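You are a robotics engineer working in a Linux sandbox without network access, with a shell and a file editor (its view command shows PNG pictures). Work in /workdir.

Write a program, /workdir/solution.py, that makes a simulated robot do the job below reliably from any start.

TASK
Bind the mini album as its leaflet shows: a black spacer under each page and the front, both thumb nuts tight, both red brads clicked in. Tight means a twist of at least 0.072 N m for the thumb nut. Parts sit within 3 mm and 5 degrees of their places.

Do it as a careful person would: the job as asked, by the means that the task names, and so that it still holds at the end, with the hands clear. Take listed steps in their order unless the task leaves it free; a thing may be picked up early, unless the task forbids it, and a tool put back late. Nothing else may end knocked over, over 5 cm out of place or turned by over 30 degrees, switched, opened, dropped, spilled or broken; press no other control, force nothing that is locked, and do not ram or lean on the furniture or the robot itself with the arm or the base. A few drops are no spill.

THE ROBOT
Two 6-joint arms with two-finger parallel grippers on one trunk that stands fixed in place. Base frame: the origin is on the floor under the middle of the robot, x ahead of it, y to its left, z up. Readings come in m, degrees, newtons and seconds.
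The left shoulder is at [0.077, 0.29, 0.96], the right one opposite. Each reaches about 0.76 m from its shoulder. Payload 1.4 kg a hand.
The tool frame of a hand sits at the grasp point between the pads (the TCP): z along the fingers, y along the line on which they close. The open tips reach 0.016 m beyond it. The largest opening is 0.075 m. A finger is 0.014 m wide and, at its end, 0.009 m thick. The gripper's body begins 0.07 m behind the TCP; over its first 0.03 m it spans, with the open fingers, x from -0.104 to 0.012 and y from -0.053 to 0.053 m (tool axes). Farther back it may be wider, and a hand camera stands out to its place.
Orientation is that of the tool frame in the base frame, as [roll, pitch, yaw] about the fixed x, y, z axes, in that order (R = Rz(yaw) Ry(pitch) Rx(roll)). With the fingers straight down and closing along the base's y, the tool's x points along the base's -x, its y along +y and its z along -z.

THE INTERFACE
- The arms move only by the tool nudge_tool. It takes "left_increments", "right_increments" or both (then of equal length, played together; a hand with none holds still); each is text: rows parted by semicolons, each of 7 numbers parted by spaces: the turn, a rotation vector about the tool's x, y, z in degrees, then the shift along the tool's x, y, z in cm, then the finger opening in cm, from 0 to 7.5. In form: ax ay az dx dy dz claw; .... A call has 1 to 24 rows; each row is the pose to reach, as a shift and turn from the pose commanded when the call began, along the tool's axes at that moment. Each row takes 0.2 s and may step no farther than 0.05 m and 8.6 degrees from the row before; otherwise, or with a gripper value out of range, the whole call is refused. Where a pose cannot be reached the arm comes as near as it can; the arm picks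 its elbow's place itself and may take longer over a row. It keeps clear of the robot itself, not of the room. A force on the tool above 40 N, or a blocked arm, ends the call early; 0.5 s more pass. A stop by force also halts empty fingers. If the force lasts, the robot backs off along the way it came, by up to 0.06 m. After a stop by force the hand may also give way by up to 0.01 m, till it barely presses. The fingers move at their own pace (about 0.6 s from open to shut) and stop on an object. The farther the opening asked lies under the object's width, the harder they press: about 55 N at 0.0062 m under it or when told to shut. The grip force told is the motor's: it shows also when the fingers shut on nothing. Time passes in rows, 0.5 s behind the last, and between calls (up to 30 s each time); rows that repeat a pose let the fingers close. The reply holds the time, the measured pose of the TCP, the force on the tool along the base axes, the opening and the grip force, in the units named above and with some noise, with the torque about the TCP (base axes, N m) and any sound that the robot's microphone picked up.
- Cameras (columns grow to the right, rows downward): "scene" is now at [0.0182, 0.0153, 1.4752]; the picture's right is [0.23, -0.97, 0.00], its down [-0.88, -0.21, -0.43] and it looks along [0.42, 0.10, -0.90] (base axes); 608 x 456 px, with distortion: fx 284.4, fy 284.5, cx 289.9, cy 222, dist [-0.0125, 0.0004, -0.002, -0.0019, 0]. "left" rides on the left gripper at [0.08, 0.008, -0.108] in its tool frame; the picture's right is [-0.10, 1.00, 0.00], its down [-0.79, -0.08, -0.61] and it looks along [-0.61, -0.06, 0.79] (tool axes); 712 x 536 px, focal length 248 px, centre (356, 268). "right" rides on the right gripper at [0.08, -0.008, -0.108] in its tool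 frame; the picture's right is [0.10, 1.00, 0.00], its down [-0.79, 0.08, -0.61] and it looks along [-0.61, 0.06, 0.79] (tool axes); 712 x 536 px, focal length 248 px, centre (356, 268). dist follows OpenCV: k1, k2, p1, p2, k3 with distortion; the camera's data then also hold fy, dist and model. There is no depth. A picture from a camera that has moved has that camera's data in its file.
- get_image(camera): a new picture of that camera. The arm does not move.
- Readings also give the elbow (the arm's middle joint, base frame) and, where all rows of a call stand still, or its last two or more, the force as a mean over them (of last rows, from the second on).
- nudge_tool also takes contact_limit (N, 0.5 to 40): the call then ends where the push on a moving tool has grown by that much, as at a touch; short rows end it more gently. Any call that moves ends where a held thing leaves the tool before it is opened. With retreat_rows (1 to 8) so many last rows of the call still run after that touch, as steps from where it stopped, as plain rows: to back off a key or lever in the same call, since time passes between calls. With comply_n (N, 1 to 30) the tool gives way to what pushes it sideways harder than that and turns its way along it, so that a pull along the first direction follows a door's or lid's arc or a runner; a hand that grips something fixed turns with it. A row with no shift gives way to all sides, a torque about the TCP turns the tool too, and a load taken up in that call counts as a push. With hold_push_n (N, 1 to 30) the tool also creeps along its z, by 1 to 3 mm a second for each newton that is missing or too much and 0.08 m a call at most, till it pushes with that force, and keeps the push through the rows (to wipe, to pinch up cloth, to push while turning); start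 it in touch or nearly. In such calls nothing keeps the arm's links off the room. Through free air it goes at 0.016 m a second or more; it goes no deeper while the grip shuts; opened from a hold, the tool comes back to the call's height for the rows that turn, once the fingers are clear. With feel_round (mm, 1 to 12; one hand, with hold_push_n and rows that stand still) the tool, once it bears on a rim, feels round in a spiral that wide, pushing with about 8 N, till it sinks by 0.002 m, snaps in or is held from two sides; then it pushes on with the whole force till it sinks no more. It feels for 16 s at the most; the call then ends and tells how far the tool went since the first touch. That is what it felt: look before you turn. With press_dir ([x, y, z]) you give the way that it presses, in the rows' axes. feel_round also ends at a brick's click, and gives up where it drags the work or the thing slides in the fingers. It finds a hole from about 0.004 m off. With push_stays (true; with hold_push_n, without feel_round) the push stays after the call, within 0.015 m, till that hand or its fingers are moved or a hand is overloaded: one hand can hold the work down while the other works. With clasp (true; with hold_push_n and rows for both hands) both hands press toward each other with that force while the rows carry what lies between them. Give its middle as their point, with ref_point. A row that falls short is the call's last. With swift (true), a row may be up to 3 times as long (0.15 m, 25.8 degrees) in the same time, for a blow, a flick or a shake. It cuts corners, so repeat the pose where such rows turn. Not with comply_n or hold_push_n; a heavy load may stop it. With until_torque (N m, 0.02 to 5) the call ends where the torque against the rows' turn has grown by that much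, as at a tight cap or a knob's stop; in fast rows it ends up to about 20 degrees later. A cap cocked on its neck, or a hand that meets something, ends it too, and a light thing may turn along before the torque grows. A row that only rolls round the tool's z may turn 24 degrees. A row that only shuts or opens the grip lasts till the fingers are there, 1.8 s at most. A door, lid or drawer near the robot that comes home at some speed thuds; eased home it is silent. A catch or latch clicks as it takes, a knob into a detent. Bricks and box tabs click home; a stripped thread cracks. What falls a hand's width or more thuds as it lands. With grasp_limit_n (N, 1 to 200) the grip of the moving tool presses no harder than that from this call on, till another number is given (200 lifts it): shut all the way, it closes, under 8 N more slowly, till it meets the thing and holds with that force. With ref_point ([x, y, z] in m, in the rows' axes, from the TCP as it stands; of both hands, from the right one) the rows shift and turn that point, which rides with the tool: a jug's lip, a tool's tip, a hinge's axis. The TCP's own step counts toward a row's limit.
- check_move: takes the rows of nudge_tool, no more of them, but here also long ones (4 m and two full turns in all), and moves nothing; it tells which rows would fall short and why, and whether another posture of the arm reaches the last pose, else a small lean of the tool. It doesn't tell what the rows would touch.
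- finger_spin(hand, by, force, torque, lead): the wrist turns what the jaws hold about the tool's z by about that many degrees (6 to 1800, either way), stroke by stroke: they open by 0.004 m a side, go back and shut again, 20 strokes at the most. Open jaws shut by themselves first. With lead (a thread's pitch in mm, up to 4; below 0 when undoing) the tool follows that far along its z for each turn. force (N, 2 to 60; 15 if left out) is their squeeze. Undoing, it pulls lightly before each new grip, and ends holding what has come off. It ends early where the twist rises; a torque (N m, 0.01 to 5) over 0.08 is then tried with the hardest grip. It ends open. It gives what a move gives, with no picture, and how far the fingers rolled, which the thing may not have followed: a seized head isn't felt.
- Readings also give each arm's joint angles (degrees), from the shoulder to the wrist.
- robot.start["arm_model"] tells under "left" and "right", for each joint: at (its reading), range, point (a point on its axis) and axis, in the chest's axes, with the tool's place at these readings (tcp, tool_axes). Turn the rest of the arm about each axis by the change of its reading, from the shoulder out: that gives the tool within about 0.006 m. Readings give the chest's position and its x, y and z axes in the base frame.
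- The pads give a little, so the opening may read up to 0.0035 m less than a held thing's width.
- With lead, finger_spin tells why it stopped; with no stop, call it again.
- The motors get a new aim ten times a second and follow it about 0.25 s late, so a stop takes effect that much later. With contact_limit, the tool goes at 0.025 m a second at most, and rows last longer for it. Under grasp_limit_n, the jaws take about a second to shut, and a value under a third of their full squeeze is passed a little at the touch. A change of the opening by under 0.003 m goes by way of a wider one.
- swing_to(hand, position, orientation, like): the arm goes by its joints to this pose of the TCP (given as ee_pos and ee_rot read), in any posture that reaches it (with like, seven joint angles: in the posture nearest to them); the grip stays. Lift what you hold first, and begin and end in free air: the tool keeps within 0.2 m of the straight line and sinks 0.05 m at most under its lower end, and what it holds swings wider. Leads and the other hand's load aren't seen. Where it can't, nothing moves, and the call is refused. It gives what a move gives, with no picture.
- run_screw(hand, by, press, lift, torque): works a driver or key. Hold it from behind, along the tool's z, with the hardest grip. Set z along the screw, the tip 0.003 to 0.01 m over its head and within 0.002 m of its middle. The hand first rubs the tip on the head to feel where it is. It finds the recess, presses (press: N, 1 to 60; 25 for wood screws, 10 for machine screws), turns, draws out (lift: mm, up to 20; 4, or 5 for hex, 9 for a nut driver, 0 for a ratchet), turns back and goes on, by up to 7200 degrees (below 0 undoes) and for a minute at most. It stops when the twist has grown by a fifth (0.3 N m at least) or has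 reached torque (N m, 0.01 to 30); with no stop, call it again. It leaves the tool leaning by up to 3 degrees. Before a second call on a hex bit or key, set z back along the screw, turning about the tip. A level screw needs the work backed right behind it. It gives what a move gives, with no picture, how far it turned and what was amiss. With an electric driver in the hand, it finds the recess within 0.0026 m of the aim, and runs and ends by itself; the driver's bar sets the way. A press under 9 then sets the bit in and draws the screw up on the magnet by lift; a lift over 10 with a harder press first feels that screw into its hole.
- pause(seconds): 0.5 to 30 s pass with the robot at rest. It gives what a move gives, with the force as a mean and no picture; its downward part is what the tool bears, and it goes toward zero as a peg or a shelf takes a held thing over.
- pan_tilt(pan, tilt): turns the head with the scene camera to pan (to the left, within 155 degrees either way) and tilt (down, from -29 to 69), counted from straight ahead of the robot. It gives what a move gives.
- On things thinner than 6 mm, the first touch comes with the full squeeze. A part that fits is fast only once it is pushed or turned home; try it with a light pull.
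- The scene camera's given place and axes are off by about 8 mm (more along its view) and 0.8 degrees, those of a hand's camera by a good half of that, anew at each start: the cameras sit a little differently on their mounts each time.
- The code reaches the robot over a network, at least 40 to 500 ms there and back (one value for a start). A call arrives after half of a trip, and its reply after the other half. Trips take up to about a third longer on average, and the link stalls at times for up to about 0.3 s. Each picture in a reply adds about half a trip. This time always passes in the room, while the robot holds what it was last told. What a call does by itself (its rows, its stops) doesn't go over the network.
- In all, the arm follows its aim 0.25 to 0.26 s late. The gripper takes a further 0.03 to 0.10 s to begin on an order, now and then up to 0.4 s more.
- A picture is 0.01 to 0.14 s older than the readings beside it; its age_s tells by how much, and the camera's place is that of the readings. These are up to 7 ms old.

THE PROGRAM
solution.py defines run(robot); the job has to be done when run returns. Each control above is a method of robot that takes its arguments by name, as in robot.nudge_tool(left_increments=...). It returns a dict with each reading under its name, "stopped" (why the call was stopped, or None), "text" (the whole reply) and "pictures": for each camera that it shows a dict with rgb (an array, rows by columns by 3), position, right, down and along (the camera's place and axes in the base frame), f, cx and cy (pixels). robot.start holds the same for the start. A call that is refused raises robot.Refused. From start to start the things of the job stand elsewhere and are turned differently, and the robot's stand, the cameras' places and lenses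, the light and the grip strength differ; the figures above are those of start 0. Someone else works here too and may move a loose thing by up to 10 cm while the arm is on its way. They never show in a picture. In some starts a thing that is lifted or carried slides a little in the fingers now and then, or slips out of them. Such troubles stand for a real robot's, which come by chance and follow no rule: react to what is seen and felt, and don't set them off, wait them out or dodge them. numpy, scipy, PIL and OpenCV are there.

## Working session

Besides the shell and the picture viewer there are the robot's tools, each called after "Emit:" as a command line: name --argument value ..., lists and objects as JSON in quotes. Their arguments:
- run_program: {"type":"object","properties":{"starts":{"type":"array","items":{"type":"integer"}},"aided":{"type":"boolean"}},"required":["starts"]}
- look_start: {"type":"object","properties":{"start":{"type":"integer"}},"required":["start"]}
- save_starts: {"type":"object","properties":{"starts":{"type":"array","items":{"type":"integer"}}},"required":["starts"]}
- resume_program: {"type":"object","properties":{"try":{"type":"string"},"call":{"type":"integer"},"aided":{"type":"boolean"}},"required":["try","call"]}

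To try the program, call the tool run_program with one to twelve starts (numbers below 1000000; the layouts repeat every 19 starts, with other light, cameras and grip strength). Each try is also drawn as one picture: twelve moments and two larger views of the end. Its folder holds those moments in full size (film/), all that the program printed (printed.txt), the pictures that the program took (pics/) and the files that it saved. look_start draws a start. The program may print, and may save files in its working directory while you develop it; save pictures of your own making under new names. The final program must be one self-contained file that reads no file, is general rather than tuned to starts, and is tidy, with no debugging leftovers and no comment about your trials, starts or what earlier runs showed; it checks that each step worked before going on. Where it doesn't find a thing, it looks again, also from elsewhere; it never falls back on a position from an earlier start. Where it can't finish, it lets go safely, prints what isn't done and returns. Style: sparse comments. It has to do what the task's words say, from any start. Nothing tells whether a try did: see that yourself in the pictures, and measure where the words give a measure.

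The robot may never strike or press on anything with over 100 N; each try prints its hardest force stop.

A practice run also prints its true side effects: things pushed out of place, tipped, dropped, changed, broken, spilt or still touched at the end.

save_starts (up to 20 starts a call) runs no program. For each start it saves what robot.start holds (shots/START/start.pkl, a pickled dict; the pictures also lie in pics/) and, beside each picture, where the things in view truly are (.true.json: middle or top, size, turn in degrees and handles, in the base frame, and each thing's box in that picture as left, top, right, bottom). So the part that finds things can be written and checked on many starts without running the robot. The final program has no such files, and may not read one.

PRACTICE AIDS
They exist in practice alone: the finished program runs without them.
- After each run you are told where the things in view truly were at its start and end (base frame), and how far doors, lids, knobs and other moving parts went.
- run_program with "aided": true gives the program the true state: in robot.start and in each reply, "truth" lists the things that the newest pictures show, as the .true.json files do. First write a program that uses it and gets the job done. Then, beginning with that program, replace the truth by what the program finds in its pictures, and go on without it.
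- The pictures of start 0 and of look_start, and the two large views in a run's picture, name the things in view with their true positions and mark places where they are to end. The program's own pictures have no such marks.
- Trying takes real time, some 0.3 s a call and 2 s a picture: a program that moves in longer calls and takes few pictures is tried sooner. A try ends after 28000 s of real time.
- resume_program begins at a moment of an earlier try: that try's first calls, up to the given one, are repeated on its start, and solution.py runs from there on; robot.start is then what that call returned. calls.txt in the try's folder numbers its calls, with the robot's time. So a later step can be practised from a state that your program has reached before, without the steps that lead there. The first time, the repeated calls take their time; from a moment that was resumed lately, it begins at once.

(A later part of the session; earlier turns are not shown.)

```bash
cd /workdir; cat tr.sh st.sh nt.sh bt.sh; ls runs | tail -14; ./nt.sh 017_start22 | head -70 | cut -c1-200
```

```text
#!/bin/bash
# tr.sh RUN from to [cols]
awk -v a=$2 -v b=$3 '$1+0>=a && $1+0<=b' /workdir/runs/$1/trace.txt | grep -v "learn\|walnut" | sed 's/  */ /g; s/\[ /[/g; s/ \]/]/g' | cut -c1-${4:-150}
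#!/bin/bash
# st.sh RUN from to : compact threading trace
./tr.sh $1 $2 $3 200 | grep -v " go " | awk '/ o[0-9]+ /{o=$2; f=$4} /feel/{s=$4 $5} /play ->/{sub(/.*off /,""); sub(/ M .*/,""); p=$0} /check ->/{t=$1; sub(/.*-> /,""); print t, o, f, s, $0, "|", p; p="";s=""} /====|plan|seated|TROUBLE/{print}'
#!/bin/bash
# nt.sh RUN [from] : compact nut trace (one line per turn)
sed 's/  */ /g; s/\[ /[/g; s/ \]/]/g' runs/$1/trace.txt | awk -v a=${2:-0} '/ feel /{on=1} !on{next} $1+0<a{next}
/TRUE/{t=$0; sub(/.*TRUE /,"",t); gsub(/nut |back /,"",t)}
/play ->/ && !/ f 0.0/{p=$0; sub(/.*-> /,"",p); sub(/ off/,"",p)}
/ turn ->/{print $1, "  turn lag", $4, "sum", $8, "g", $12, p}
/TEXT|TROUBLE/{print substr($0,1,170)}
/check_knob ->/{c=$0; sub(/.*-> /,"",c); split(c,b," "); print $1, "chk", b[1],b[2],b[3], "|", t, "|", p; p=""}
/nut_height/{print $1, "h", $4, "|", t}'
#!/bin/bash
# bt.sh RUN : compact brad trace
sed 's/  */ /g; s/\[ /[/g; s/ \]/]/g' runs/$1/trace.txt | awk '/click_in ====/{on=1} !on{next}
/TRUE/{t=$0; sub(/.*TRUE /,"",t); n=split(t,a," \\| "); t=""; for(i=1;i<=n;i++) if (a[i] ~ /brad|back/) t=t " " a[i]}
/play ->/{p=$0; sub(/.*F /,"",p); sub(/ M .*f /," f",p); print $1, "   play", p}
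/TEXT|TROUBLE|====|plan|grip ->/{print substr($0,1,120)}
/ check ->/{c=$0; sub(/.*-> /,"",c); split(c,b," "); print $1, "chk", b[1],b[2],b[3], "|", t}'
016_start8
016_start9
017_start19
017_start20
017_start21
017_start22
017_start23
017_start24
017_start25
017_start26
017_start27
017_start28
017_start29
017_start30
738 chk [-0.72 -1.87 17.83 | front [-0. 0. 28.] y-45 t1 | [-40.3 19.1 54.] y-109 t0 | [-0. 0. 18.] y-45 t0 | None [0.75 -1.98 -0.62] [-0.03 0.07 -0.48] F [-0.9, -0.9, 1.6] M [-0.03, 0.01, 0.02] w 16.6
740 chk [0.93 -0.91 11.92 | front [-0. 0. 29.] y-45 t1 | [-39.6 19.8 48.] y-109 t0 | [-0. 0. 18.] y-45 t0 | 
746 chk [-0.52 2.33 9.47 | front [-0. 0. 28.] y-45 t1 | [-40.3 23.3 46.] y-109 t1 | [-0. 0. 18.] y-45 t0 | None [-0.4 1.9 1.08] [0.31 0.01 0.16] F [-4.8, -6.0, 2.6] M [0.09, -0.04, 0.03] w 16.8 f 2.4 
752 chk [0.36 1.64 10.03 | front [-0. 0. 28.] y-45 t1 | [-39.6 22.6 46.] y-109 t1 | [-0. 0. 18.] y-45 t0 | None [0.23 1.6 1.75] [0.37 -0.24 -0.04] F [-1.5, -2.3, 1.9] M [0.05, 0.0, -0.01] w 16.8 f 2.4
758 chk [-1.42 2.12 10.04 | front [-0. 0. 28.] y-45 t1 | [-42.4 22.6 46.] y-109 t1 | [-0. 0. 18.] y-45 t0 | None [0.93 2.41 1.24] [0.6 0.09 -0.2] F [-1.1, -1.8, 2.2] M [-0.01, -0.02, 0.0] w 16.8 f 2.4
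765 chk [1.5 2.68 9.22 | front [-0. 0. 28.] y-45 t1 | [-38.2 24. 46.] y-109 t1 | [-0. 0. 18.] y-45 t0 | None [-2.47 2.45 2.39] [0.39 0.16 0.14] F [1.8, 2.1, 0.7] M [-0.04, 0.07, 0.02] w 16.8 f 2.4 
771 chk [-1.44 1.73 10.59 | front [-0. 0. 28.] y-45 t1 | [-41.7 21.9 46.] y-109 t1 | [-0. 0. 18.] y-45 t0 | None [1.56 1.49 0.32] [0.47 0.06 -0.23] F [-3.5, -1.7, 1.2] M [0.01, -0.02, -0.07] w 16.8 f 
778 chk [-1.5 1.12 9.61 | front [-0. 0. 28.] y-45 t1 | [-41. 22.6 46.] y-109 t1 | [-0. 0. 18.] y-45 t0 | None [-0.07 1.94 2.09] [0.46 0.23 -0.11] F [-3.7, -3.2, 1.5] M [0.01, -0.04, -0.06] w 16.8 f 2.
784 chk [2.82 2.71 9.95 | front [-0. 0. 28.] y-45 t1 | [-36.8 24. 46.] y-109 t1 | [-0. 0. 18.] y-45 t0 | None [0.13 1.92 1.7] [0.27 -0.35 0.07] F [0.5, 1.8, 0.7] M [-0.04, -0.07, -0.07] w 16.8 f 2.4 
791 chk [-0.18 2.24 10.56 | front [-0.7 0.7 28.] y-45 t1 | [-40.3 23.3 46.] y-109 t1 | [-0. 0. 18.] y-45 t0 | None [1.42 2.01 1.35] [0.66 0.18 -0.36] F [-2.3, -1.4, 2.0] M [0.04, -0.01, 0.0] w 16.8 f 
 791 screw_on TROUBLE the nut does not find its way in
819 chk [-0.83 -1.68 18.51 | front [-0.7 0.7 28.] y-45 t1 | [-41. 19.8 54.] y-108 t1 | [-0. 0. 18.] y-45 t0 | 
821 chk [0.08 -0.81 11.93 | front [-0.7 0.7 29.] y-45 t1 | [-40.3 20.5 48.] y-108 t1 | [-0. 0. 18.] y-45 t0 | 
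827 chk [0.79 1.71 10.54 | front [-0.7 0.7 28.] y-45 t1 | [-39.6 22.6 46.] y-108 t1 | [-0. 0. 18.] y-45 t0 | None [1.19 1.33 1.97] [0.26 -0.3 -0.47] F [-3.4, -3.9, -1.6] M [0.02, -0.11, -0.06] w 16.2 
834 chk [-0.59 -0.59 6.81 | front [-0.7 0.7 29.] y-45 t1 | [-40.3 20.5 42.] y-108 t0 | [-0. 0. 18.] y-45 t0 | None [-1.47 -0.26 -1.07] [0.06 0.02 -0.13] F [-1.4, -1.6, -1.1] M [-0.02, -0.02, 0.05] w 1
840 chk [-0.72 -0.63 5.12 | front [-0.7 0.7 28.] y-45 t1 | [-40.3 20.5 42.] y-108 t0 | [-0. 0. 18.] y-45 t0 | None [-0.89 -0.58 -0.54] [0.07 -0.13 -0.3] F [-1.7, -0.6, 2.6] M [-0.01, -0.03, 0.0] w 16.
846   turn lag -0.20 sum 206 g 46.2 None [-0.17 0.96 -1.08] [-0.67 -0.3 -0.2] F [2.6, 2.3, -0.3] M [0.02, -0.01, 0.07] w 16.1 f 1.3 
850 h 6.59 | front [-0.7 0.7 29.] y-45 t1 | [-40.3 20.5 42.] y49 t0 | [-0. 0. 18.] y-45 t0
861   turn lag 0.15 sum 412 g 14.6 None [-2.04 -1. -0.81] [-0.39 -0.19 0.14] F [-0.6, 1.0, 0.8] M [0.0, 0.0, 0.05] w 16.7 f 1.3 
866 h 4.83 | front [-0.7 -0.7 29.] y-46 t1 | [-40.3 20.5 41.] y-160 t0 | [-0. 0. 18.] y-45 t0
875   turn lag -0.54 sum 618 g 12.6 None [0.86 -1.21 -0.93] [0.46 -0.76 -0.53] F [-0.9, -1.0, 0.3] M [0.02, -0.01, 0.08] w 17.3 f 1.3 
879 h 4.25 | front [-0.7 -0.7 29.] y-45 t1 | [-39.6 19.8 41.] y-8 t0 | [0.7 -0.7 18.] y-45 t0
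888   turn lag -0.48 sum 824 g 11.3 None [0.55 -1.13 -0.29] [0.43 -0.39 -0.48] F [2.6, 3.2, 0.9] M [-0.06, 0.03, 0.01] w 17.3 f 1.3 
892 h 3.19 | front [-0. -1.4 29.] y-45 t1 | [-39.6 19.8 40.] y147 t0 | [0.7 -0.7 18.] y-45 t0
900   turn lag -0.05 sum 1030 g 9.8 None [0.26 -0.43 -0.58] [0.82 0.14 -0.05] F [2.4, 2.9, 0.5] M [-0.03, -0.01, -0.01] w 16.8 f 1.3 
905 h 2.06 | front [-0. -1.4 29.] y-45 t1 | [-39.6 19.8 40.] y-57 t0 | [0.7 -0.7 18.] y-45 t0
914   turn lag -0.06 sum 1236 g 12.2 None [-0.68 0.24 -0.6] [0.87 0.29 -0.07] F [0.6, 1.3, -1.5] M [0.06, -0.01, 0.06] w 17.0 f 1.3 
918 h 1.7 | front [-0. -1.4 29.] y-45 t1 | [-39.6 19.8 39.] y96 t0 | [0.7 -0.7 18.] y-45 t0
927   turn lag -0.06 sum 1442 g 14.8 None [-0.96 -0.07 -0.5] [1. 0.13 -0.07] F [2.7, 3.2, -0.1] M [-0.01, 0.02, 0.07] w 17.2 f 1.3 
931 h 1.48 | front [-0. -1.4 29.] y-45 t1 | [-39.6 19.8 39.] y-110 t0 | [0.7 -0.7 18.] y-45 t0
939   turn lag 0.07 sum 1647 g 15.7 None [-0.76 0. -0.86] [0.88 0.18 0.06] F [2.2, 2.5, 1.2] M [-0.07, 0.01, 0.05] w 16.8 f 1.3 
944 h 0.76 | front [-0. -1.4 29.] y-45 t1 | [-39.6 19.8 39.] y51 t0 | [0.7 -0.7 18.] y-45 t0
952   turn lag -0.18 sum 1853 g 11.1 None [0.19 0.41 -1.44] [0.88 0.02 -0.18] F [3.4, 2.5, -0.1] M [-0.03, -0.03, 0.05] w 17.0 f 1.3 
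957 h 0.17 | front [-0. -1.4 29.] y-45 t1 | [-39.6 19.8 38.] y-157 t0 | [0.7 -0.7 18.] y-45 t0
965   turn lag -0.39 sum 2059 g 12.7 None [0.17 0.15 -0.88] [0.86 0.05 -0.39] F [1.6, 2.7, -0.4] M [0.02, -0.04, 0.07] w 17.6 f 1.3 
970 h -0.58 | front [-0. -1.4 29.] y-45 t0 | [-39.6 19.8 38.] y-4 t0 | [0.7 -0.7 18.] y-45 t0
975   turn lag -0.07 sum 2077 g 34.0 None [-0.87 -0.21 0.37] [0.22 -0.13 -0.07] F [4.5, 3.7, 0.4] M [-0.03, 0.07, 0.07] w 16.9 f 1.3 
977   turn lag 0.17 sum 2095 g 34.3 None [-0.37 -0.54 -0.24] [-0.23 -0.32 0.17] F [-1.0, -1.9, 0.7] M [0.0, -0.04, -0.02] w 16.9 f 1.3 
979   turn lag -0.12 sum 2113 g 34.3 None [0.13 -0.46 0.24] [-0.03 -0.34 -0.11] F [5.6, 6.5, 1.6] M [0.0, 0.12, 0.08] w 16.9 f 1.3 
982   turn lag 0.20 sum 2131 g 34.0 None [-0.22 -0.84 -0.39] [0.06 -0.23 0.21] F [-2.2, -0.8, 1.3] M [-0.01, 0.05, 0.05] w 16.9 f 1.3 
984   turn lag -0.08 sum 2149 g 34.2 None [0.26 -0.08 0.32] [0.08 -0.29 -0.07] F [8.1, 7.8, 1.9] M [-0.03, 0.21, 0.07] w 16.9 f 1.3 
986   turn lag 0.14 sum 2167 g 33.9 None [-0.24 -0.98 -0.63] [-0.1 -0.24 0.14] F [0.0, -0.4, 2.0] M [0.11, 0.02, 0.1] w 16.8 f 1.3 
988   turn lag 0.25 sum 2185 g 34.1 None [0.07 -0.47 0.29] [-0.03 -0.04 0.25] F [-0.9, -0.7, 0.4] M [0.1, 0.07, 0.09] w 16.8 f 1.3 
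990   turn lag 0.54 sum 2202 g 32.6 None [0.29 -0.05 -0.09] [0.23 -0.29 0.54] F [-2.6, -1.2, 0.0] M [0.09, 0.03, 0.1] w 16.4 f 1.3 
992   turn lag 0.83 sum 2219 g 32.6 None [0.11 -0.48 -0.36] [0.28 -0.09 0.82] F [-0.6, -0.9, -0.3] M [0.08, -0.01, 0.14] w 16.4 f 1.3 
995   turn lag 1.11 sum 2236 g 33.0 None [-0.49 -0.64 -0.23] [0.27 -0.15 1.11] F [-1.0, -0.1, 0.2] M [0.05, 0.01, 0.18] w 16.4 f 1.3 
998 h 2.59 | front [0.7 -0.7 29.] y-45 t0 | [-39.6 21.2 37.] y-166 t0 | [-0. 0. 18.] y-45 t0
1052 chk [0.61 -0.2 18.16 | front [0.7 -0.7 29.] y-45 t0 | [41.7 19.1 55.] y-112 t0 | [-39.6 21.2 37.] y-166 t0 | [-0. 0. 18.] y-45 t0 | None [2.1 -1.87 -0.16] [-0.29 0.13 -0.19] F [3.8, 3.4, 1.7] M [
1054 chk [-0.25 0.58 13.21 | front [0.7 -0.7 29.] y-45 t0 | [41. 19.8 50.] y-112 t0 | [-39.6 21.2 37.] y-166 t0 | [-0. 0. 18.] y-45 t0 | 
1061 chk [-2.92 0.54 7.56 | front [0.7 -0.7 29.] y-45 t0 | [38.9 20.5 46.] y-112 t1 | [-39.6 21.2 37.] y-166 t0 | [-0. 0. 18.] y-45 t0 | None [-4.2 0.77 0.24] [0.12 0.76 0.42] F [-1.6, -1.4, 1.3] M [0
1067 chk [-3.31 -0.13 9.2 | front [0.7 -0.7 29.] y-45 t0 | [37.5 19.1 46.] y-112 t1 | [-39.6 21.2 37.] y-166 t0 | [-0. 0. 18.] y-45 t0 | None [-0.94 -0.3 -0.54] [-0.2 0.32 0.04] F [3.0, 1.9, 2.0] M [0
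1074 chk [-3.06 1.56 8.43 | front [0.7 -0.7 29.] y-45 t0 | [38.2 21.2 46.] y-112 t1 | [-39.6 21.2 37.] y-166 t0 | [-0. 0. 18.] y-45 t0 | None [-1.98 1.41 0.63] [0.46 0.57 0.1] F [-2.6, -1.5, 2.2] M [-
1080 chk [-0.34 0.42 5.21 | front [-0. -1.4 29.] y-45 t0 | [39.6 19.8 42.] y-112 t0 | [-39.6 19.8 37.] y-165 t0 | [-0. 0. 18.] y-45 t0 | None [-2.15 0.1 -2.71] [0.01 0.28 0.07] F [7.6, 5.0, -0.5] M [-
1087   turn lag -0.13 sum 206 g 43.0 None [1.36 -0.47 -0.96] [0.06 0.34 -0.13] F [2.6, 2.6, -0.3] M [-0.12, -0.01, 0.03] w 16.2 f 1.3 
1092 h 4.02 | front [0.7 -0.7 29.] y-45 t0 | [40.3 20.5 42.] y42 t0 | [-39.6 21.2 37.] y-166 t0 | [-0. 0. 18.] y-45 t0
1102   turn lag -0.06 sum 412 g 9.9 None [-2.36 1.17 -1.3] [-0.1 0.53 -0.06] F [1.2, 1.4, 3.2] M [0.03, -0.1, 0.03] w 17.1 f 1.3 
1106 h 5.71 | front [0.7 -0.7 29.] y-45 t0 | [40.3 20.5 41.] y-166 t0 | [-39.6 19.8 37.] y-166 t0 | [0.7 -0.7 18.] y-45 t0
1116   turn lag 0.40 sum 618 g 12.1 None [-2.33 0.31 -2.12] [0.36 0.99 0.4] F [-1.9, 0.1, -1.3] M [0.03, -0.07, 0.03] w 17.4 f 1.3 
1121 h 3.53 | front [0.7 -0.7 29.] y-45 t0 | [40.3 20.5 41.] y-10 t0 | [-39.6 21.2 37.] y-166 t0 | [-0. 0. 18.] y-45 t0
1130   turn lag 0.14 sum 824 g 8.8 None [-0.07 0.25 -1.39] [0.17 -0.35 0.14] F [2.5, 2.8, 0.9] M [-0.06, -0.01, 0.04] w 16.8 f 1.3 
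1134 h 3.03 | front [0.7 -0.7 29.] y-45 t0 | [40.3 20.5 40.] y148 t0 | [-39.6 19.8 37.] y-166 t0 | [-0. 0. 18.] y-45 t0
1143   turn lag 0.22 sum 1029 g 11.5 None [-0.84 -0.54 -1.21] [0.06 -0.19 0.21] F [2.3, 1.7, 0.3] M [0.0, -0.13, 0.02] w 16.8 f 1.3 
1148 h 2.37 | front [0.7 -0.7 29.] y-45 t0 | [40.3 20.5 40.] y-59 t0 | [-39.6 21.2 37.] y-166 t0 | [-0. 0. 18.] y-45 t0
1156   turn lag -0.21 sum 1236 g 12.4 None [-0.34 -0.48 -1.28] [0.36 -0.3 -0.21] F [2.6, 1.2, 0.3] M [-0.03, -0.01, 0.03] w 17.3 f 1.3 
1161 h 2.27 | front [0.7 -0.7 29.] y-45 t0 | [40.3 20.5 39.] y95 t0 | [-39.6 21.2 37.] y-166 t0 | [-0. 0. 18.] y-45 t0
1169   turn lag -0.13 sum 1442 g 9.5 None [0.05 0.69 -1.56] [0.19 -0.36 -0.13] F [2.0, 0.9, 0.1] M [0.01, -0.09, 0.07] w 17.1 f 1.3 
1174 h 2.29 | front [0.7 -0.7 29.] y-45 t0 | [40.3 20.5 39.] y-107 t0 | [-39.6 21.2 37.] y-166 t0 | [-0. 0. 18.] y-45 t0
1182   turn lag 0.03 sum 1648 g 10.7 None [0.39 -0.27 -1.22] [0.13 -0.53 0.03] F [8.0, 4.2, 0.1] M [-0.05, 0.11, -0.02] w 16.7 f 1.3 
1187 h 0.84 | front [0.7 -0.7 29.] y-45 t0 | [40.3 20.5 38.] y43 t0 | [-39.6 21.2 37.] y-166 t0 | [-0. 0. 18.] y-45 t0
1195   turn lag -0.12 sum 1854 g 14.8 None [0.15 0.28 -1.71] [0.16 -0.4 -0.12] F [1.7, 1.5, 0.5] M [-0.03, -0.06, 0.02] w 16.9 f 1.3 
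```

```bash
cd /workdir; ./bt.sh 017_start28 | head -90 | cut -c1-220
```

```text
 1122 click_in ==== brad call 606
 1122 plan -> brad cost 26 right grip [-7. -3. 18.] tilt 40
 1134 grip -> w 13.3 f 52.7
1141 chk [0.49 -2.21 12.9 |  brad [-47.4 -17.7 46.] y-96 t1 back [-0. 0. 18.] y-45 t0
1143 chk [0.12 -0.24 8.37 |  brad [-47.4 -14.8 42.] y-96 t1 back [-0. 0. 18.] y-45 t0
1149    play [0.1, -0.1, 3.1] f2.4 
1149 chk [0.5 -1.84 4.68 |  brad [-46.7 -17. 38.] y-96 t1 back [-0. 0. 18.] y-45 t0
1155    play [0.3, -1.1, 2.6] f2.4 
1155 chk [0.6 -1.56 4.97 |  brad [-47.4 -16.3 38.] y-96 t0 back [0.7 -0.7 18.] y-45 t0
1158    play [0.3, 0.0, 3.8] f3.0 
1160    play [2.0, 1.9, 2.7] f5.0 
1163    play [-0.2, 0.3, 7.2] f8.0 
1165    play [1.2, 3.1, 8.1] f11.0 
1165 chk [0.09 -0.8 -0.36 |  brad [-47.4 -14.8 33.] y-96 t1 back [0.7 -0.7 18.] y-45 t0
 1169 grip -> w 23.3 f 0.1
 1171 click_in ==== brad call 635
 1171 plan -> brad cost 9 right grip [-0. -0. 18.] tilt 0
 1181 TEXT heard: snap
 1181 grip -> w 11.7 f 52.7
1184 chk [-0.29 0.64 17.65 |  brad [-49.5 -14.1 50.] y-95 t2 back [-1.4 0. 33.] y-45 t3
1187 chk [-0.57 0.01 0.74 |  brad [-50.2 -16.3 43.] y-96 t2 back [-2.8 -2.8 26.] y-45 t3
1193    play [3.5, 3.1, -2.0] f2.4 
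1193 chk [-0.41 0.24 0.31 |  brad [-46.7 -14.1 43.] y-95 t5 back [-0. -1.4 24.] y-44 t5
1196    play [-4.0, -1.1, 1.0] f3.0 
1198    play [-4.4, -2.5, 1.4] f5.0 
1200    play [-0.7, 0.2, 1.8] f8.0 
1202    play [1.7, 1.8, 6.8] f11.0 
1202 chk [-0.25 1.18 -1.74 |  brad [-48.1 -12.7 34.] y-94 t3 back [0.7 0.7 19.] y-45 t2
 1205 grip -> w 23.8 f 0.0
 1207 click_in ==== brad call 660
 1207 plan -> brad cost 10 right grip [-0. -0. 18.] tilt 0
 1215 grip -> w 11.8 f 53.4
1219 chk [-1.34 -1.67 2.76 |  brad [-47.4 -16.3 46.] y-94 t1 back [0.7 -2.1 30.] y-45 t1
1221 chk [1.29 0.98 13.08 |  brad [-46. -13.4 54.] y-94 t0 back [1.4 0. 38.] y-45 t1
1228    play [-1.6, -3.0, -1.6] f2.4 
1228 chk [-0.62 -1.37 2.48 |  brad [-48.8 -16.3 43.] y-93 t2 back [-0. -2.8 26.] y-44 t2
1231    play [-3.6, -2.9, 0.7] f3.0 
1234    play [1.3, 1.6, 1.3] f5.0 
1236    play [-0.5, -2.1, 4.0] f8.0 
1238    play [3.0, 5.7, 6.3] f11.0 
1238 chk [-1.48 -2.7 4.63 |  brad [-50.9 -17. 37.] y-94 t2 back [-2.8 -4.2 21.] y-44 t2
 1242 grip -> w 23.4 f 0.1
 1243 click_in ==== brad call 685
 1243 plan -> brad cost 8 right grip [-0. -0. 18.] tilt 0
 1264 grip -> w 13.5 f 52.8
1266 chk [-1.04 -0.08 2.14 |  brad [-49.5 -15.6 53.] y-94 t3 back [-1.4 -2.8 35.] y-45 t4
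1268 chk [-0.67 2.15 -2.38 |  brad [-48.1 -14.1 61.] y-94 t6 back [-0.7 -2.1 43.] y-45 t6
1274    play [-0.6, -0.4, -1.0] f2.4 
1274 chk [-4. -0.99 2.74 |  brad [-48.8 -14.8 63.] y-93 t9 back [-2.1 -3.5 43.] y-45 t10
1280    play [-1.6, -2.9, -1.9] f2.4 
1280 chk [-0.49 2.07 -2.32 |  brad [-47.4 -13.4 60.] y-93 t10 back [-0.7 -0.7 39.] y-44 t10
1283    play [-2.5, -1.9, -2.1] f3.0 
1285    play [-1.4, -2.5, -0.5] f5.0 
1287    play [4.5, 5.4, 1.6] f8.0 
1289    play [-1.7, -1.5, 2.7] f11.0 
1289 chk [1.2 -2.52 5.77 |  brad [-48.1 -15.6 41.] y-92 t8 back [-0.7 -2.1 23.] y-43 t7
 1293 grip -> w 22.8 f 0.0
 1295 click_in ==== brad call 720
 1295 plan -> brad cost 9 right grip [-0. -0. 18.] tilt 0
 1305 TEXT heard: pop
 1305 grip -> w 13.0 f 53.0
 1306 grip -> w 32.1 f 0.1
 1306 click_in ==== brad call 731
 1306 plan -> brad cost 9 right grip [-0. -0. 18.] tilt 0
 1316 grip -> w 13.3 f 53.9
1318 chk [-1.27 0.4 12.31 |  brad [-49.5 -19.8 54.] y-100 t3 back [-0.7 -2.1 20.] y-43 t2
1320 chk [-0.58 -0.98 10.81 |  brad [-48.1 -21.2 52.] y-100 t3 back [-0.7 -2.1 20.] y-43 t2
1326    play [-0.5, -2.6, -0.6] f2.4 
1326 chk [0.44 -1.64 0.87 |  brad [-47.4 -21.9 42.] y-100 t3 back [-0.7 -2.1 20.] y-43 t2
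1329    play [2.1, 1.4, 3.7] f3.0 
1331    play [-1.5, 0.0, 5.8] f5.0 
1334    play [0.2, -0.5, 6.8] f8.0 
1336    play [1.1, 0.2, 11.5] f11.0 
1336 chk [1.08 -0.64 -0.42 |  brad [-46.7 -21.2 41.] y-100 t3 back [-0.7 -2.1 20.] y-43 t2
 1339 grip -> w 23.0 f 0.0
 1341 click_in ==== brad call 755
 1341 plan -> brad cost 10 right grip [-0. -0. 18.] tilt 0
 1358 grip -> w 13.3 f 53.1
1361 chk [-0.69 1.81 15.59 |  brad [-48.8 -19.1 58.] y-100 t2 back [-0.7 -2.1 20.] y-43 t2
1363 chk [-1.85 0.09 9.47 |  brad [-50.2 -21.9 52.] y-100 t2 back [-0.7 -2.1 20.] y-43 t2
1369    play [-4.7, -6.5, 1.5] f2.4 
1369 chk [3.7 -2.42 0.17 |  brad [-44.5 -23.3 42.] y-100 t2 back [-0.7 -2.1 20.] y-43 t2
1375    play [-2.4, -2.3, 1.4] f2.4 
1375 chk [-1.44 -1.89 -0.53 |  brad [-49.5 -22.6 42.] y-99 t2 back [-0.7 -2.1 20.] y-43 t2
1378    play [0.2, 2.1, 4.0] f3.0 
1380    play [0.7, 2.2, 5.7] f5.0 
1382    play [-2.2, -0.9, 8.1] f8.0 
1384    play [2.9, 2.9, 9.8] f11.0 
1384 chk [-1.51 -1.66 -1.39 |  brad [-49.5 -22.6 42.] y-99 t2 back [-0.7 -2.1 20.] y-43 t2
 1388 grip -> w 23.4 f 0.1
```

```bash
cd /workdir; for r in 20 22 26 27 28; do echo == $r; sed 's/  */ /g; s/\[ /[/g; s/ \]/]/g' runs/017_start$r/trace.txt | awk '/click_in ====/{on=1;n++} !on||n>2{next} /TRUE/{t=$0; sub(/.*TRUE /,"",t); m=split(t,a," \\| "); t=""; for(i=1;i<=m;i++) if (a[i] ~ /brad/) t=t " " a[i]} /plan ->|sight_knob|o[0-9]+ (red|pine)|grip ->/{print} / check ->/{print $0, t}' | head -44 | cut -c1-170; done 2>&1 | head -120
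```

```text
== 20
 1113 plan -> brad cost 25 right grip [-7. -3. 18.] tilt 40
 1119 o165 pine 0.92 222 [-0.09 3.32 -0.12 -0.12 0.1 -0.15] (8 fits)
 1119 o165 red 1.0 32 [0.02 -0.13 4.3 0.01 0. 0.] (3 fits)
 1119 sight_knob -> True [647.6 -80.3 728.5] yaw 0.0 lean 0.0 sd [1.11 0.53 0.76]
 1121 o166 red 1.0 32 [0.08 0.49 1.6 0.01 0. 0.] (3 fits)
 1121 sight_knob -> True [648. -81. 728.9] yaw 0.0 lean 0.0 sd [1.03 0.48 0.55]
 1123 o167 red 1.0 32 [0.58 1.18 0.04 0.01 0. -0.] (3 fits)
 1123 sight_knob -> True [647.6 -80.2 729.3] yaw 0.0 lean 0.0 sd [0.99 0.46 0.45]
 1124 o168 red 0.97 32 [0.35 1.12 0.36 0.01 0. -0.] (3 fits)
 1124 sight_knob -> True [647.6 -80. 729.1] yaw 0.0 lean 0.0 sd [0.97 0.46 0.4]
 1126 grip -> w 13.3 f 52.0
 1133 o169 red 0.94 18 [0. -0.01 -0.39 0.01 0.01 0.] 
 1133 check -> [1.21 -2.14 13.23 -0.6 0.14 74.14]  brad [-47.4 -17.7 47.] y-102 t0
 1136 o170 red 0.89 18 [0.01 -0. 1.03 -0.02 0.03 0.] 
 1136 check -> [0.16 -1.06 7.77 -0.15 0.2 74.16]  brad [-48.1 -17. 42.] y-102 t0
 1142 o171 red 0.94 18 [0. 0.01 0.9 -0.02 0.04 0.] 
 1142 check -> [0.66 -3.99 4.31 -0.63 0.59 74.41]  brad [-48.1 -19.8 38.] y-102 t0
 1148 o172 red 1.0 18 [0.01 0. 0.92 -0.02 0.04 0.] 
 1148 check -> [-0.28 -3.52 4.28 -0.63 0.53 74.24]  brad [-48.8 -19.1 38.] y-102 t0
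 1155 o173 red 1.0 18 [0.01 0. 0.91 -0.02 0.04 0.] 
 1155 check -> [0.74 -2.85 4.24 -1.15 0.49 74.22]  brad [-48.1 -18.4 39.] y-102 t1
 1162 o174 red 1.0 18 [0.01 0. 1.14 -0.02 0.04 0.] 
 1162 check -> [0.49 -4.57 4.54 -0.98 0.41 74.24]  brad [-48.1 -19.8 39.] y-102 t0
 1168 o175 red 0.94 18 [0. 0.01 0.88 -0.03 0.04 0.] 
 1168 check -> [0.49 -2.44 4.31 -0.69 0.3 74.25]  brad [-48.1 -18.4 38.] y-102 t0
 1173 o176 red 0.89 18 [-0. 0.01 0.12 -0.03 0.03 0.] 
 1173 check -> [-0.24 1.71 -0.76 -0.4 1.29 74.49]  brad [-48.8 -14.8 33.] y-102 t1
 1177 grip -> w 23.1 f 0.0
 1179 plan -> brad cost 27 right grip [-8. -2. 17.] tilt 44
 1184 o177 pine 0.88 231 [-0.21 3.31 -0.16 -0.03 -0.42 0.49] (8 fits)
 1184 o177 red 1.0 32 [0.24 0.41 -0.57 0.01 0. -0.] (3 fits)
 1184 sight_knob -> True [688.5 -112.9 726.5] yaw 0.0 lean 0.0 sd [1.21 0.49 0.71]
 1189 o178 red 1.0 32 [0.27 -0.25 -1.7 0.01 0. -0.] (3 fits)
 1189 sight_knob -> True [686.8 -113.1 729.5] yaw 0.0 lean 0.0 sd [1.09 0.44 0.48]
 1190 o179 red 1.0 32 [0.33 0.98 -0.28 0.01 0. -0.] (3 fits)
 1190 sight_knob -> True [686.9 -112.9 728.7] yaw 0.0 lean 0.0 sd [1.04 0.42 0.4]
 1196 o180 red 1.0 32 [0.05 0.41 -0.81 0.01 0. -0.] (3 fits)
 1196 sight_knob -> True [686.7 -112.9 728.5] yaw 0.0 lean 0.0 sd [1.01 0.41 0.35]
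 1197 grip -> w 13.1 f 52.2
 1204 o181 red 0.95 19 [-0.01 0.02 -0.29 -0.01 -0.02 0.] 
 1204 check -> [-0.21 -0.21 14.02 0.16 -0.2 44.48]  brad [-48.8 -13.4 33.] y-102 t0 brad [46. -17.7 48.] y-135 t1
 1206 o182 red 0.95 19 [-0. 0.02 0.5 -0.01 -0.01 0.] 
 1206 check -> [-0.51 -0.25 9.82 -0.07 0.15 44.59]  brad [-48.8 -13.4 33.] y-102 t0 brad [45.3 -18.4 44.] y-135 t0
 1212 o183 red 0.84 19 [-0. 0.01 0.86 0. -0.01 0.] 
== 22
 1239 plan -> brad cost 27 right grip [-7. -4. 17.] tilt 44
 1245 o179 pine 0.97 238 [0.14 0.29 0.17 0.15 -0.15 0.15] (2 fits)
 1245 o179 red 1.0 32 [0.02 0.67 1.49 0.01 -0. 0.] (3 fits)
 1245 sight_knob -> True [625.8 -21.4 747.3] yaw 0.0 lean 0.0 sd [1.11 0.63 0.73]
 1247 o180 red 1.0 33 [0.19 -0.01 2.62 0.01 -0. -0.] (3 fits)
 1247 sight_knob -> True [626.3 -21. 746.5] yaw 0.0 lean 0.0 sd [1.02 0.58 0.56]
 1249 o181 red 1.0 34 [-0.16 1.66 -0.06 0. 0. 0.] (3 fits)
 1249 sight_knob -> True [625.9 -20.7 747.3] yaw 0.0 lean 0.0 sd [0.96 0.56 0.44]
 1250 o182 red 1.0 34 [0.49 0.28 -0.05 0. -0. -0.] (3 fits)
 1250 sight_knob -> True [625.8 -20.5 746.5] yaw 0.0 lean 0.0 sd [0.92 0.54 0.39]
 1253 grip -> w 12.9 f 47.7
 1262 o183 red 0.94 17 [0. -0. 0.37 0.01 0. -0.] 
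 1262 check -> [1.49 -0.66 16.46 0.34 -0.22 45.17]  brad [-48.8 -16.3 50.] y-140 t1
 1264 o184 red 0.84 19 [-0. 0.01 -0.28 -0.02 0.02 0.] 
 1264 check -> [0.53 1.16 9.81 0.09 0.02 45.16]  brad [-49.5 -14.1 44.] y-140 t1
 1271 o185 red 0.95 19 [0.01 -0. 0.29 -0.03 0.03 0.] 
 1271 check -> [-0.12 -4.19 4.36 -0.62 0.31 45.54]  brad [-49.5 -19.8 38.] y-140 t1
 1278 o186 red 0.8 20 [0.01 -0.01 0.19 -0.01 0.03 0.] 
 1278 check -> [-0.88 -3.93 4.5 -0.77 0.25 45.7]  brad [-50.9 -19.8 38.] y-139 t1
 1285 o187 red 0.89 19 [0. 0.01 0.18 -0.03 0.02 -0.] 
 1285 check -> [0.46 -2.58 4.42 -0.59 0.26 45.44]  brad [-49.5 -18.4 38.] y-140 t1
 1291 o188 red 0.94 18 [0. 0.01 0.53 -0.02 0.04 0.] 
 1291 check -> [-0.35 -4.47 4.68 -0.97 -0.02 45.39]  brad [-50.9 -19.8 38.] y-140 t1
 1298 o189 red 0.85 20 [0. -0. 0.18 -0.01 0.03 0.] 
 1298 check -> [0.02 -3.62 4.53 -1. -0.09 45.28]  brad [-50.2 -19.1 38.] y-140 t1
 1304 o190 red 0.75 20 [0. -0. 0.1 0. 0.01 -0.] 
 1304 check -> [0.17 0.27 4.11 -0.68 0.3 45.31]  brad [-50.2 -14.8 38.] y-140 t1
 1308 o191 red 0.84 19 [0. 0. -0.03 -0.01 0.02 0.] 
 1308 check -> [0.42 0.82 -0.86 0.2 0.11 45.2]  brad [-49.5 -14.1 33.] y-140 t1
 1312 grip -> w 23.2 f 0.0
 1314 plan -> brad cost 30 right grip [-8. -3. 17.] tilt 47
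 1322 o192 pine 0.99 252 [0.01 0. 0. 0.03 0.06 -0.03] (2 fits)
 1322 o192 red 1.0 35 [-0.1 1.01 1.34 0.01 0. -0.] (3 fits)
 1322 sight_knob -> True [657.9 -59.6 745.9] yaw 0.0 lean 0.0 sd [1.16 0.58 0.7]
 1325 o193 red 1.0 33 [-0.16 0.96 1.39 0.01 0. -0.] (3 fits)
 1325 sight_knob -> True [658.1 -59.7 746.1] yaw 0.0 lean 0.0 sd [1.06 0.51 0.49]
 1327 o194 red 1.0 34 [0.15 1.21 0.22 0.01 0. 0.] (3 fits)
 1327 sight_knob -> True [658.1 -59.5 746.5] yaw 0.0 lean 0.0 sd [1. 0.49 0.41]
 1333 o195 red 1.0 33 [0.2 0.72 -0.84 0.01 0. 0.] (3 fits)
 1333 sight_knob -> True [658. -59.9 746.6] yaw 0.0 lean 0.0 sd [0.97 0.48 0.35]
 1335 grip -> w 13.0 f 50.0
 1343 o196 red 0.88 17 [-0. 0. -0.55 0.01 -0.03 -0.] 
 1343 check -> [1.21 -1.88 14.01 -0.44 0.06 45.23]  brad [-49.5 -14.1 33.] y-140 t0 brad [48.8 -16.3 46.] y-138 t0
 1346 o197 red 0.94 16 [-0. 0. -0.48 0. -0.02 -0.] 
== 26
 1344 plan -> brad cost 28 right grip [-8. -3. 17.] tilt 44
 1354 o166 pine 1.0 201 [-0.06 -0.06 -0.06 -0.09 0.02 -0.04] (2 fits)
 1354 o166 red 1.0 32 [-0.02 0.7 1.04 0.01 -0. -0.] (3 fits)
 1354 sight_knob -> True [684.9 -79.5 732.1] yaw 0.0 lean 0.0 sd [1.2 0.56 0.7]
 1357 o167 red 1.0 33 [-0.08 0.56 0.67 0.01 0. 0.] (3 fits)
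 1357 sight_knob -> True [685.4 -79.9 732.] yaw 0.0 lean 0.0 sd [1.08 0.52 0.52]
 1360 o168 red 1.0 33 [-0.18 0.46 0.62 0.01 0. -0.] (3 fits)
 1360 sight_knob -> True [685.6 -80. 731.8] yaw 0.0 lean 0.0 sd [1.02 0.49 0.42]
 1364 o169 red 1.0 33 [0.41 0.75 -0.98 0.01 0. -0.] (3 fits)
 1364 sight_knob -> True [685.5 -80.2 731.9] yaw 0.0 lean 0.0 sd [0.97 0.48 0.35]
 1367 grip -> w 13.9 f 50.8
 1376 o170 red 0.89 19 [0. -0.01 -0.55 0.02 -0.01 0.] 
 1376 check -> [0.42 -2.52 13.33 -0.17 0.08 75.]  brad [-48.1 -18.4 48.] y-84 t2
 1379 o171 red 0.89 19 [-0. 0. -0.48 0. -0.01 -0.] 
 1379 check -> [1.25 0.68 11.05 -0.05 0.02 74.86]  brad [-47.4 -14.8 44.] y-84 t2
 1386 o172 red 0.89 19 [0. -0. 0.57 0. -0. -0.] 
 1386 check -> [-0.22 -4.72 5.21 -0.85 0.4 75.38]  brad [-48.8 -20.5 38.] y-84 t2
 1393 o173 red 0.89 19 [-0. 0. 0.66 0. -0.02 -0.] 
 1393 check -> [-1.36 -3.14 5.24 -0.75 0.43 75.48]  brad [-49.5 -18.4 38.] y-84 t2
 1400 o174 red 0.95 19 [-0. 0.01 0.64 -0. -0.01 -0.] 
 1400 check -> [0.21 -1.93 5.2 -0.78 0.04 74.88]  brad [-48.8 -17.7 38.] y-85 t1
 1407 o175 red 0.95 19 [-0. 0.01 -0.06 -0. -0.02 -0.] 
 1407 check -> [-0.08 -1.81 5.31 -0.79 0.13 75.11]  brad [-48.1 -17. 38.] y-84 t1
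 1411 o176 red 0.95 19 [0. 0. 0.17 -0. 0. -0.] 
 1411 check -> [-0.91 0.66 0.26 -0.41 -0.32 75.13]  brad [-48.8 -14.8 33.] y-84 t1
 1415 grip -> w 23.1 f 0.1
 1417 plan -> brad cost 34 right grip [-9. -3. 16.] tilt 52
 1427 o177 pine 0.99 272 [-0.02 -0.05 -0.04 -0.04 0.01 -0.03] (2 fits)
 1427 o177 red 1.0 34 [0.43 -0.13 0.47 0.01 -0. -0.] (3 fits)
```

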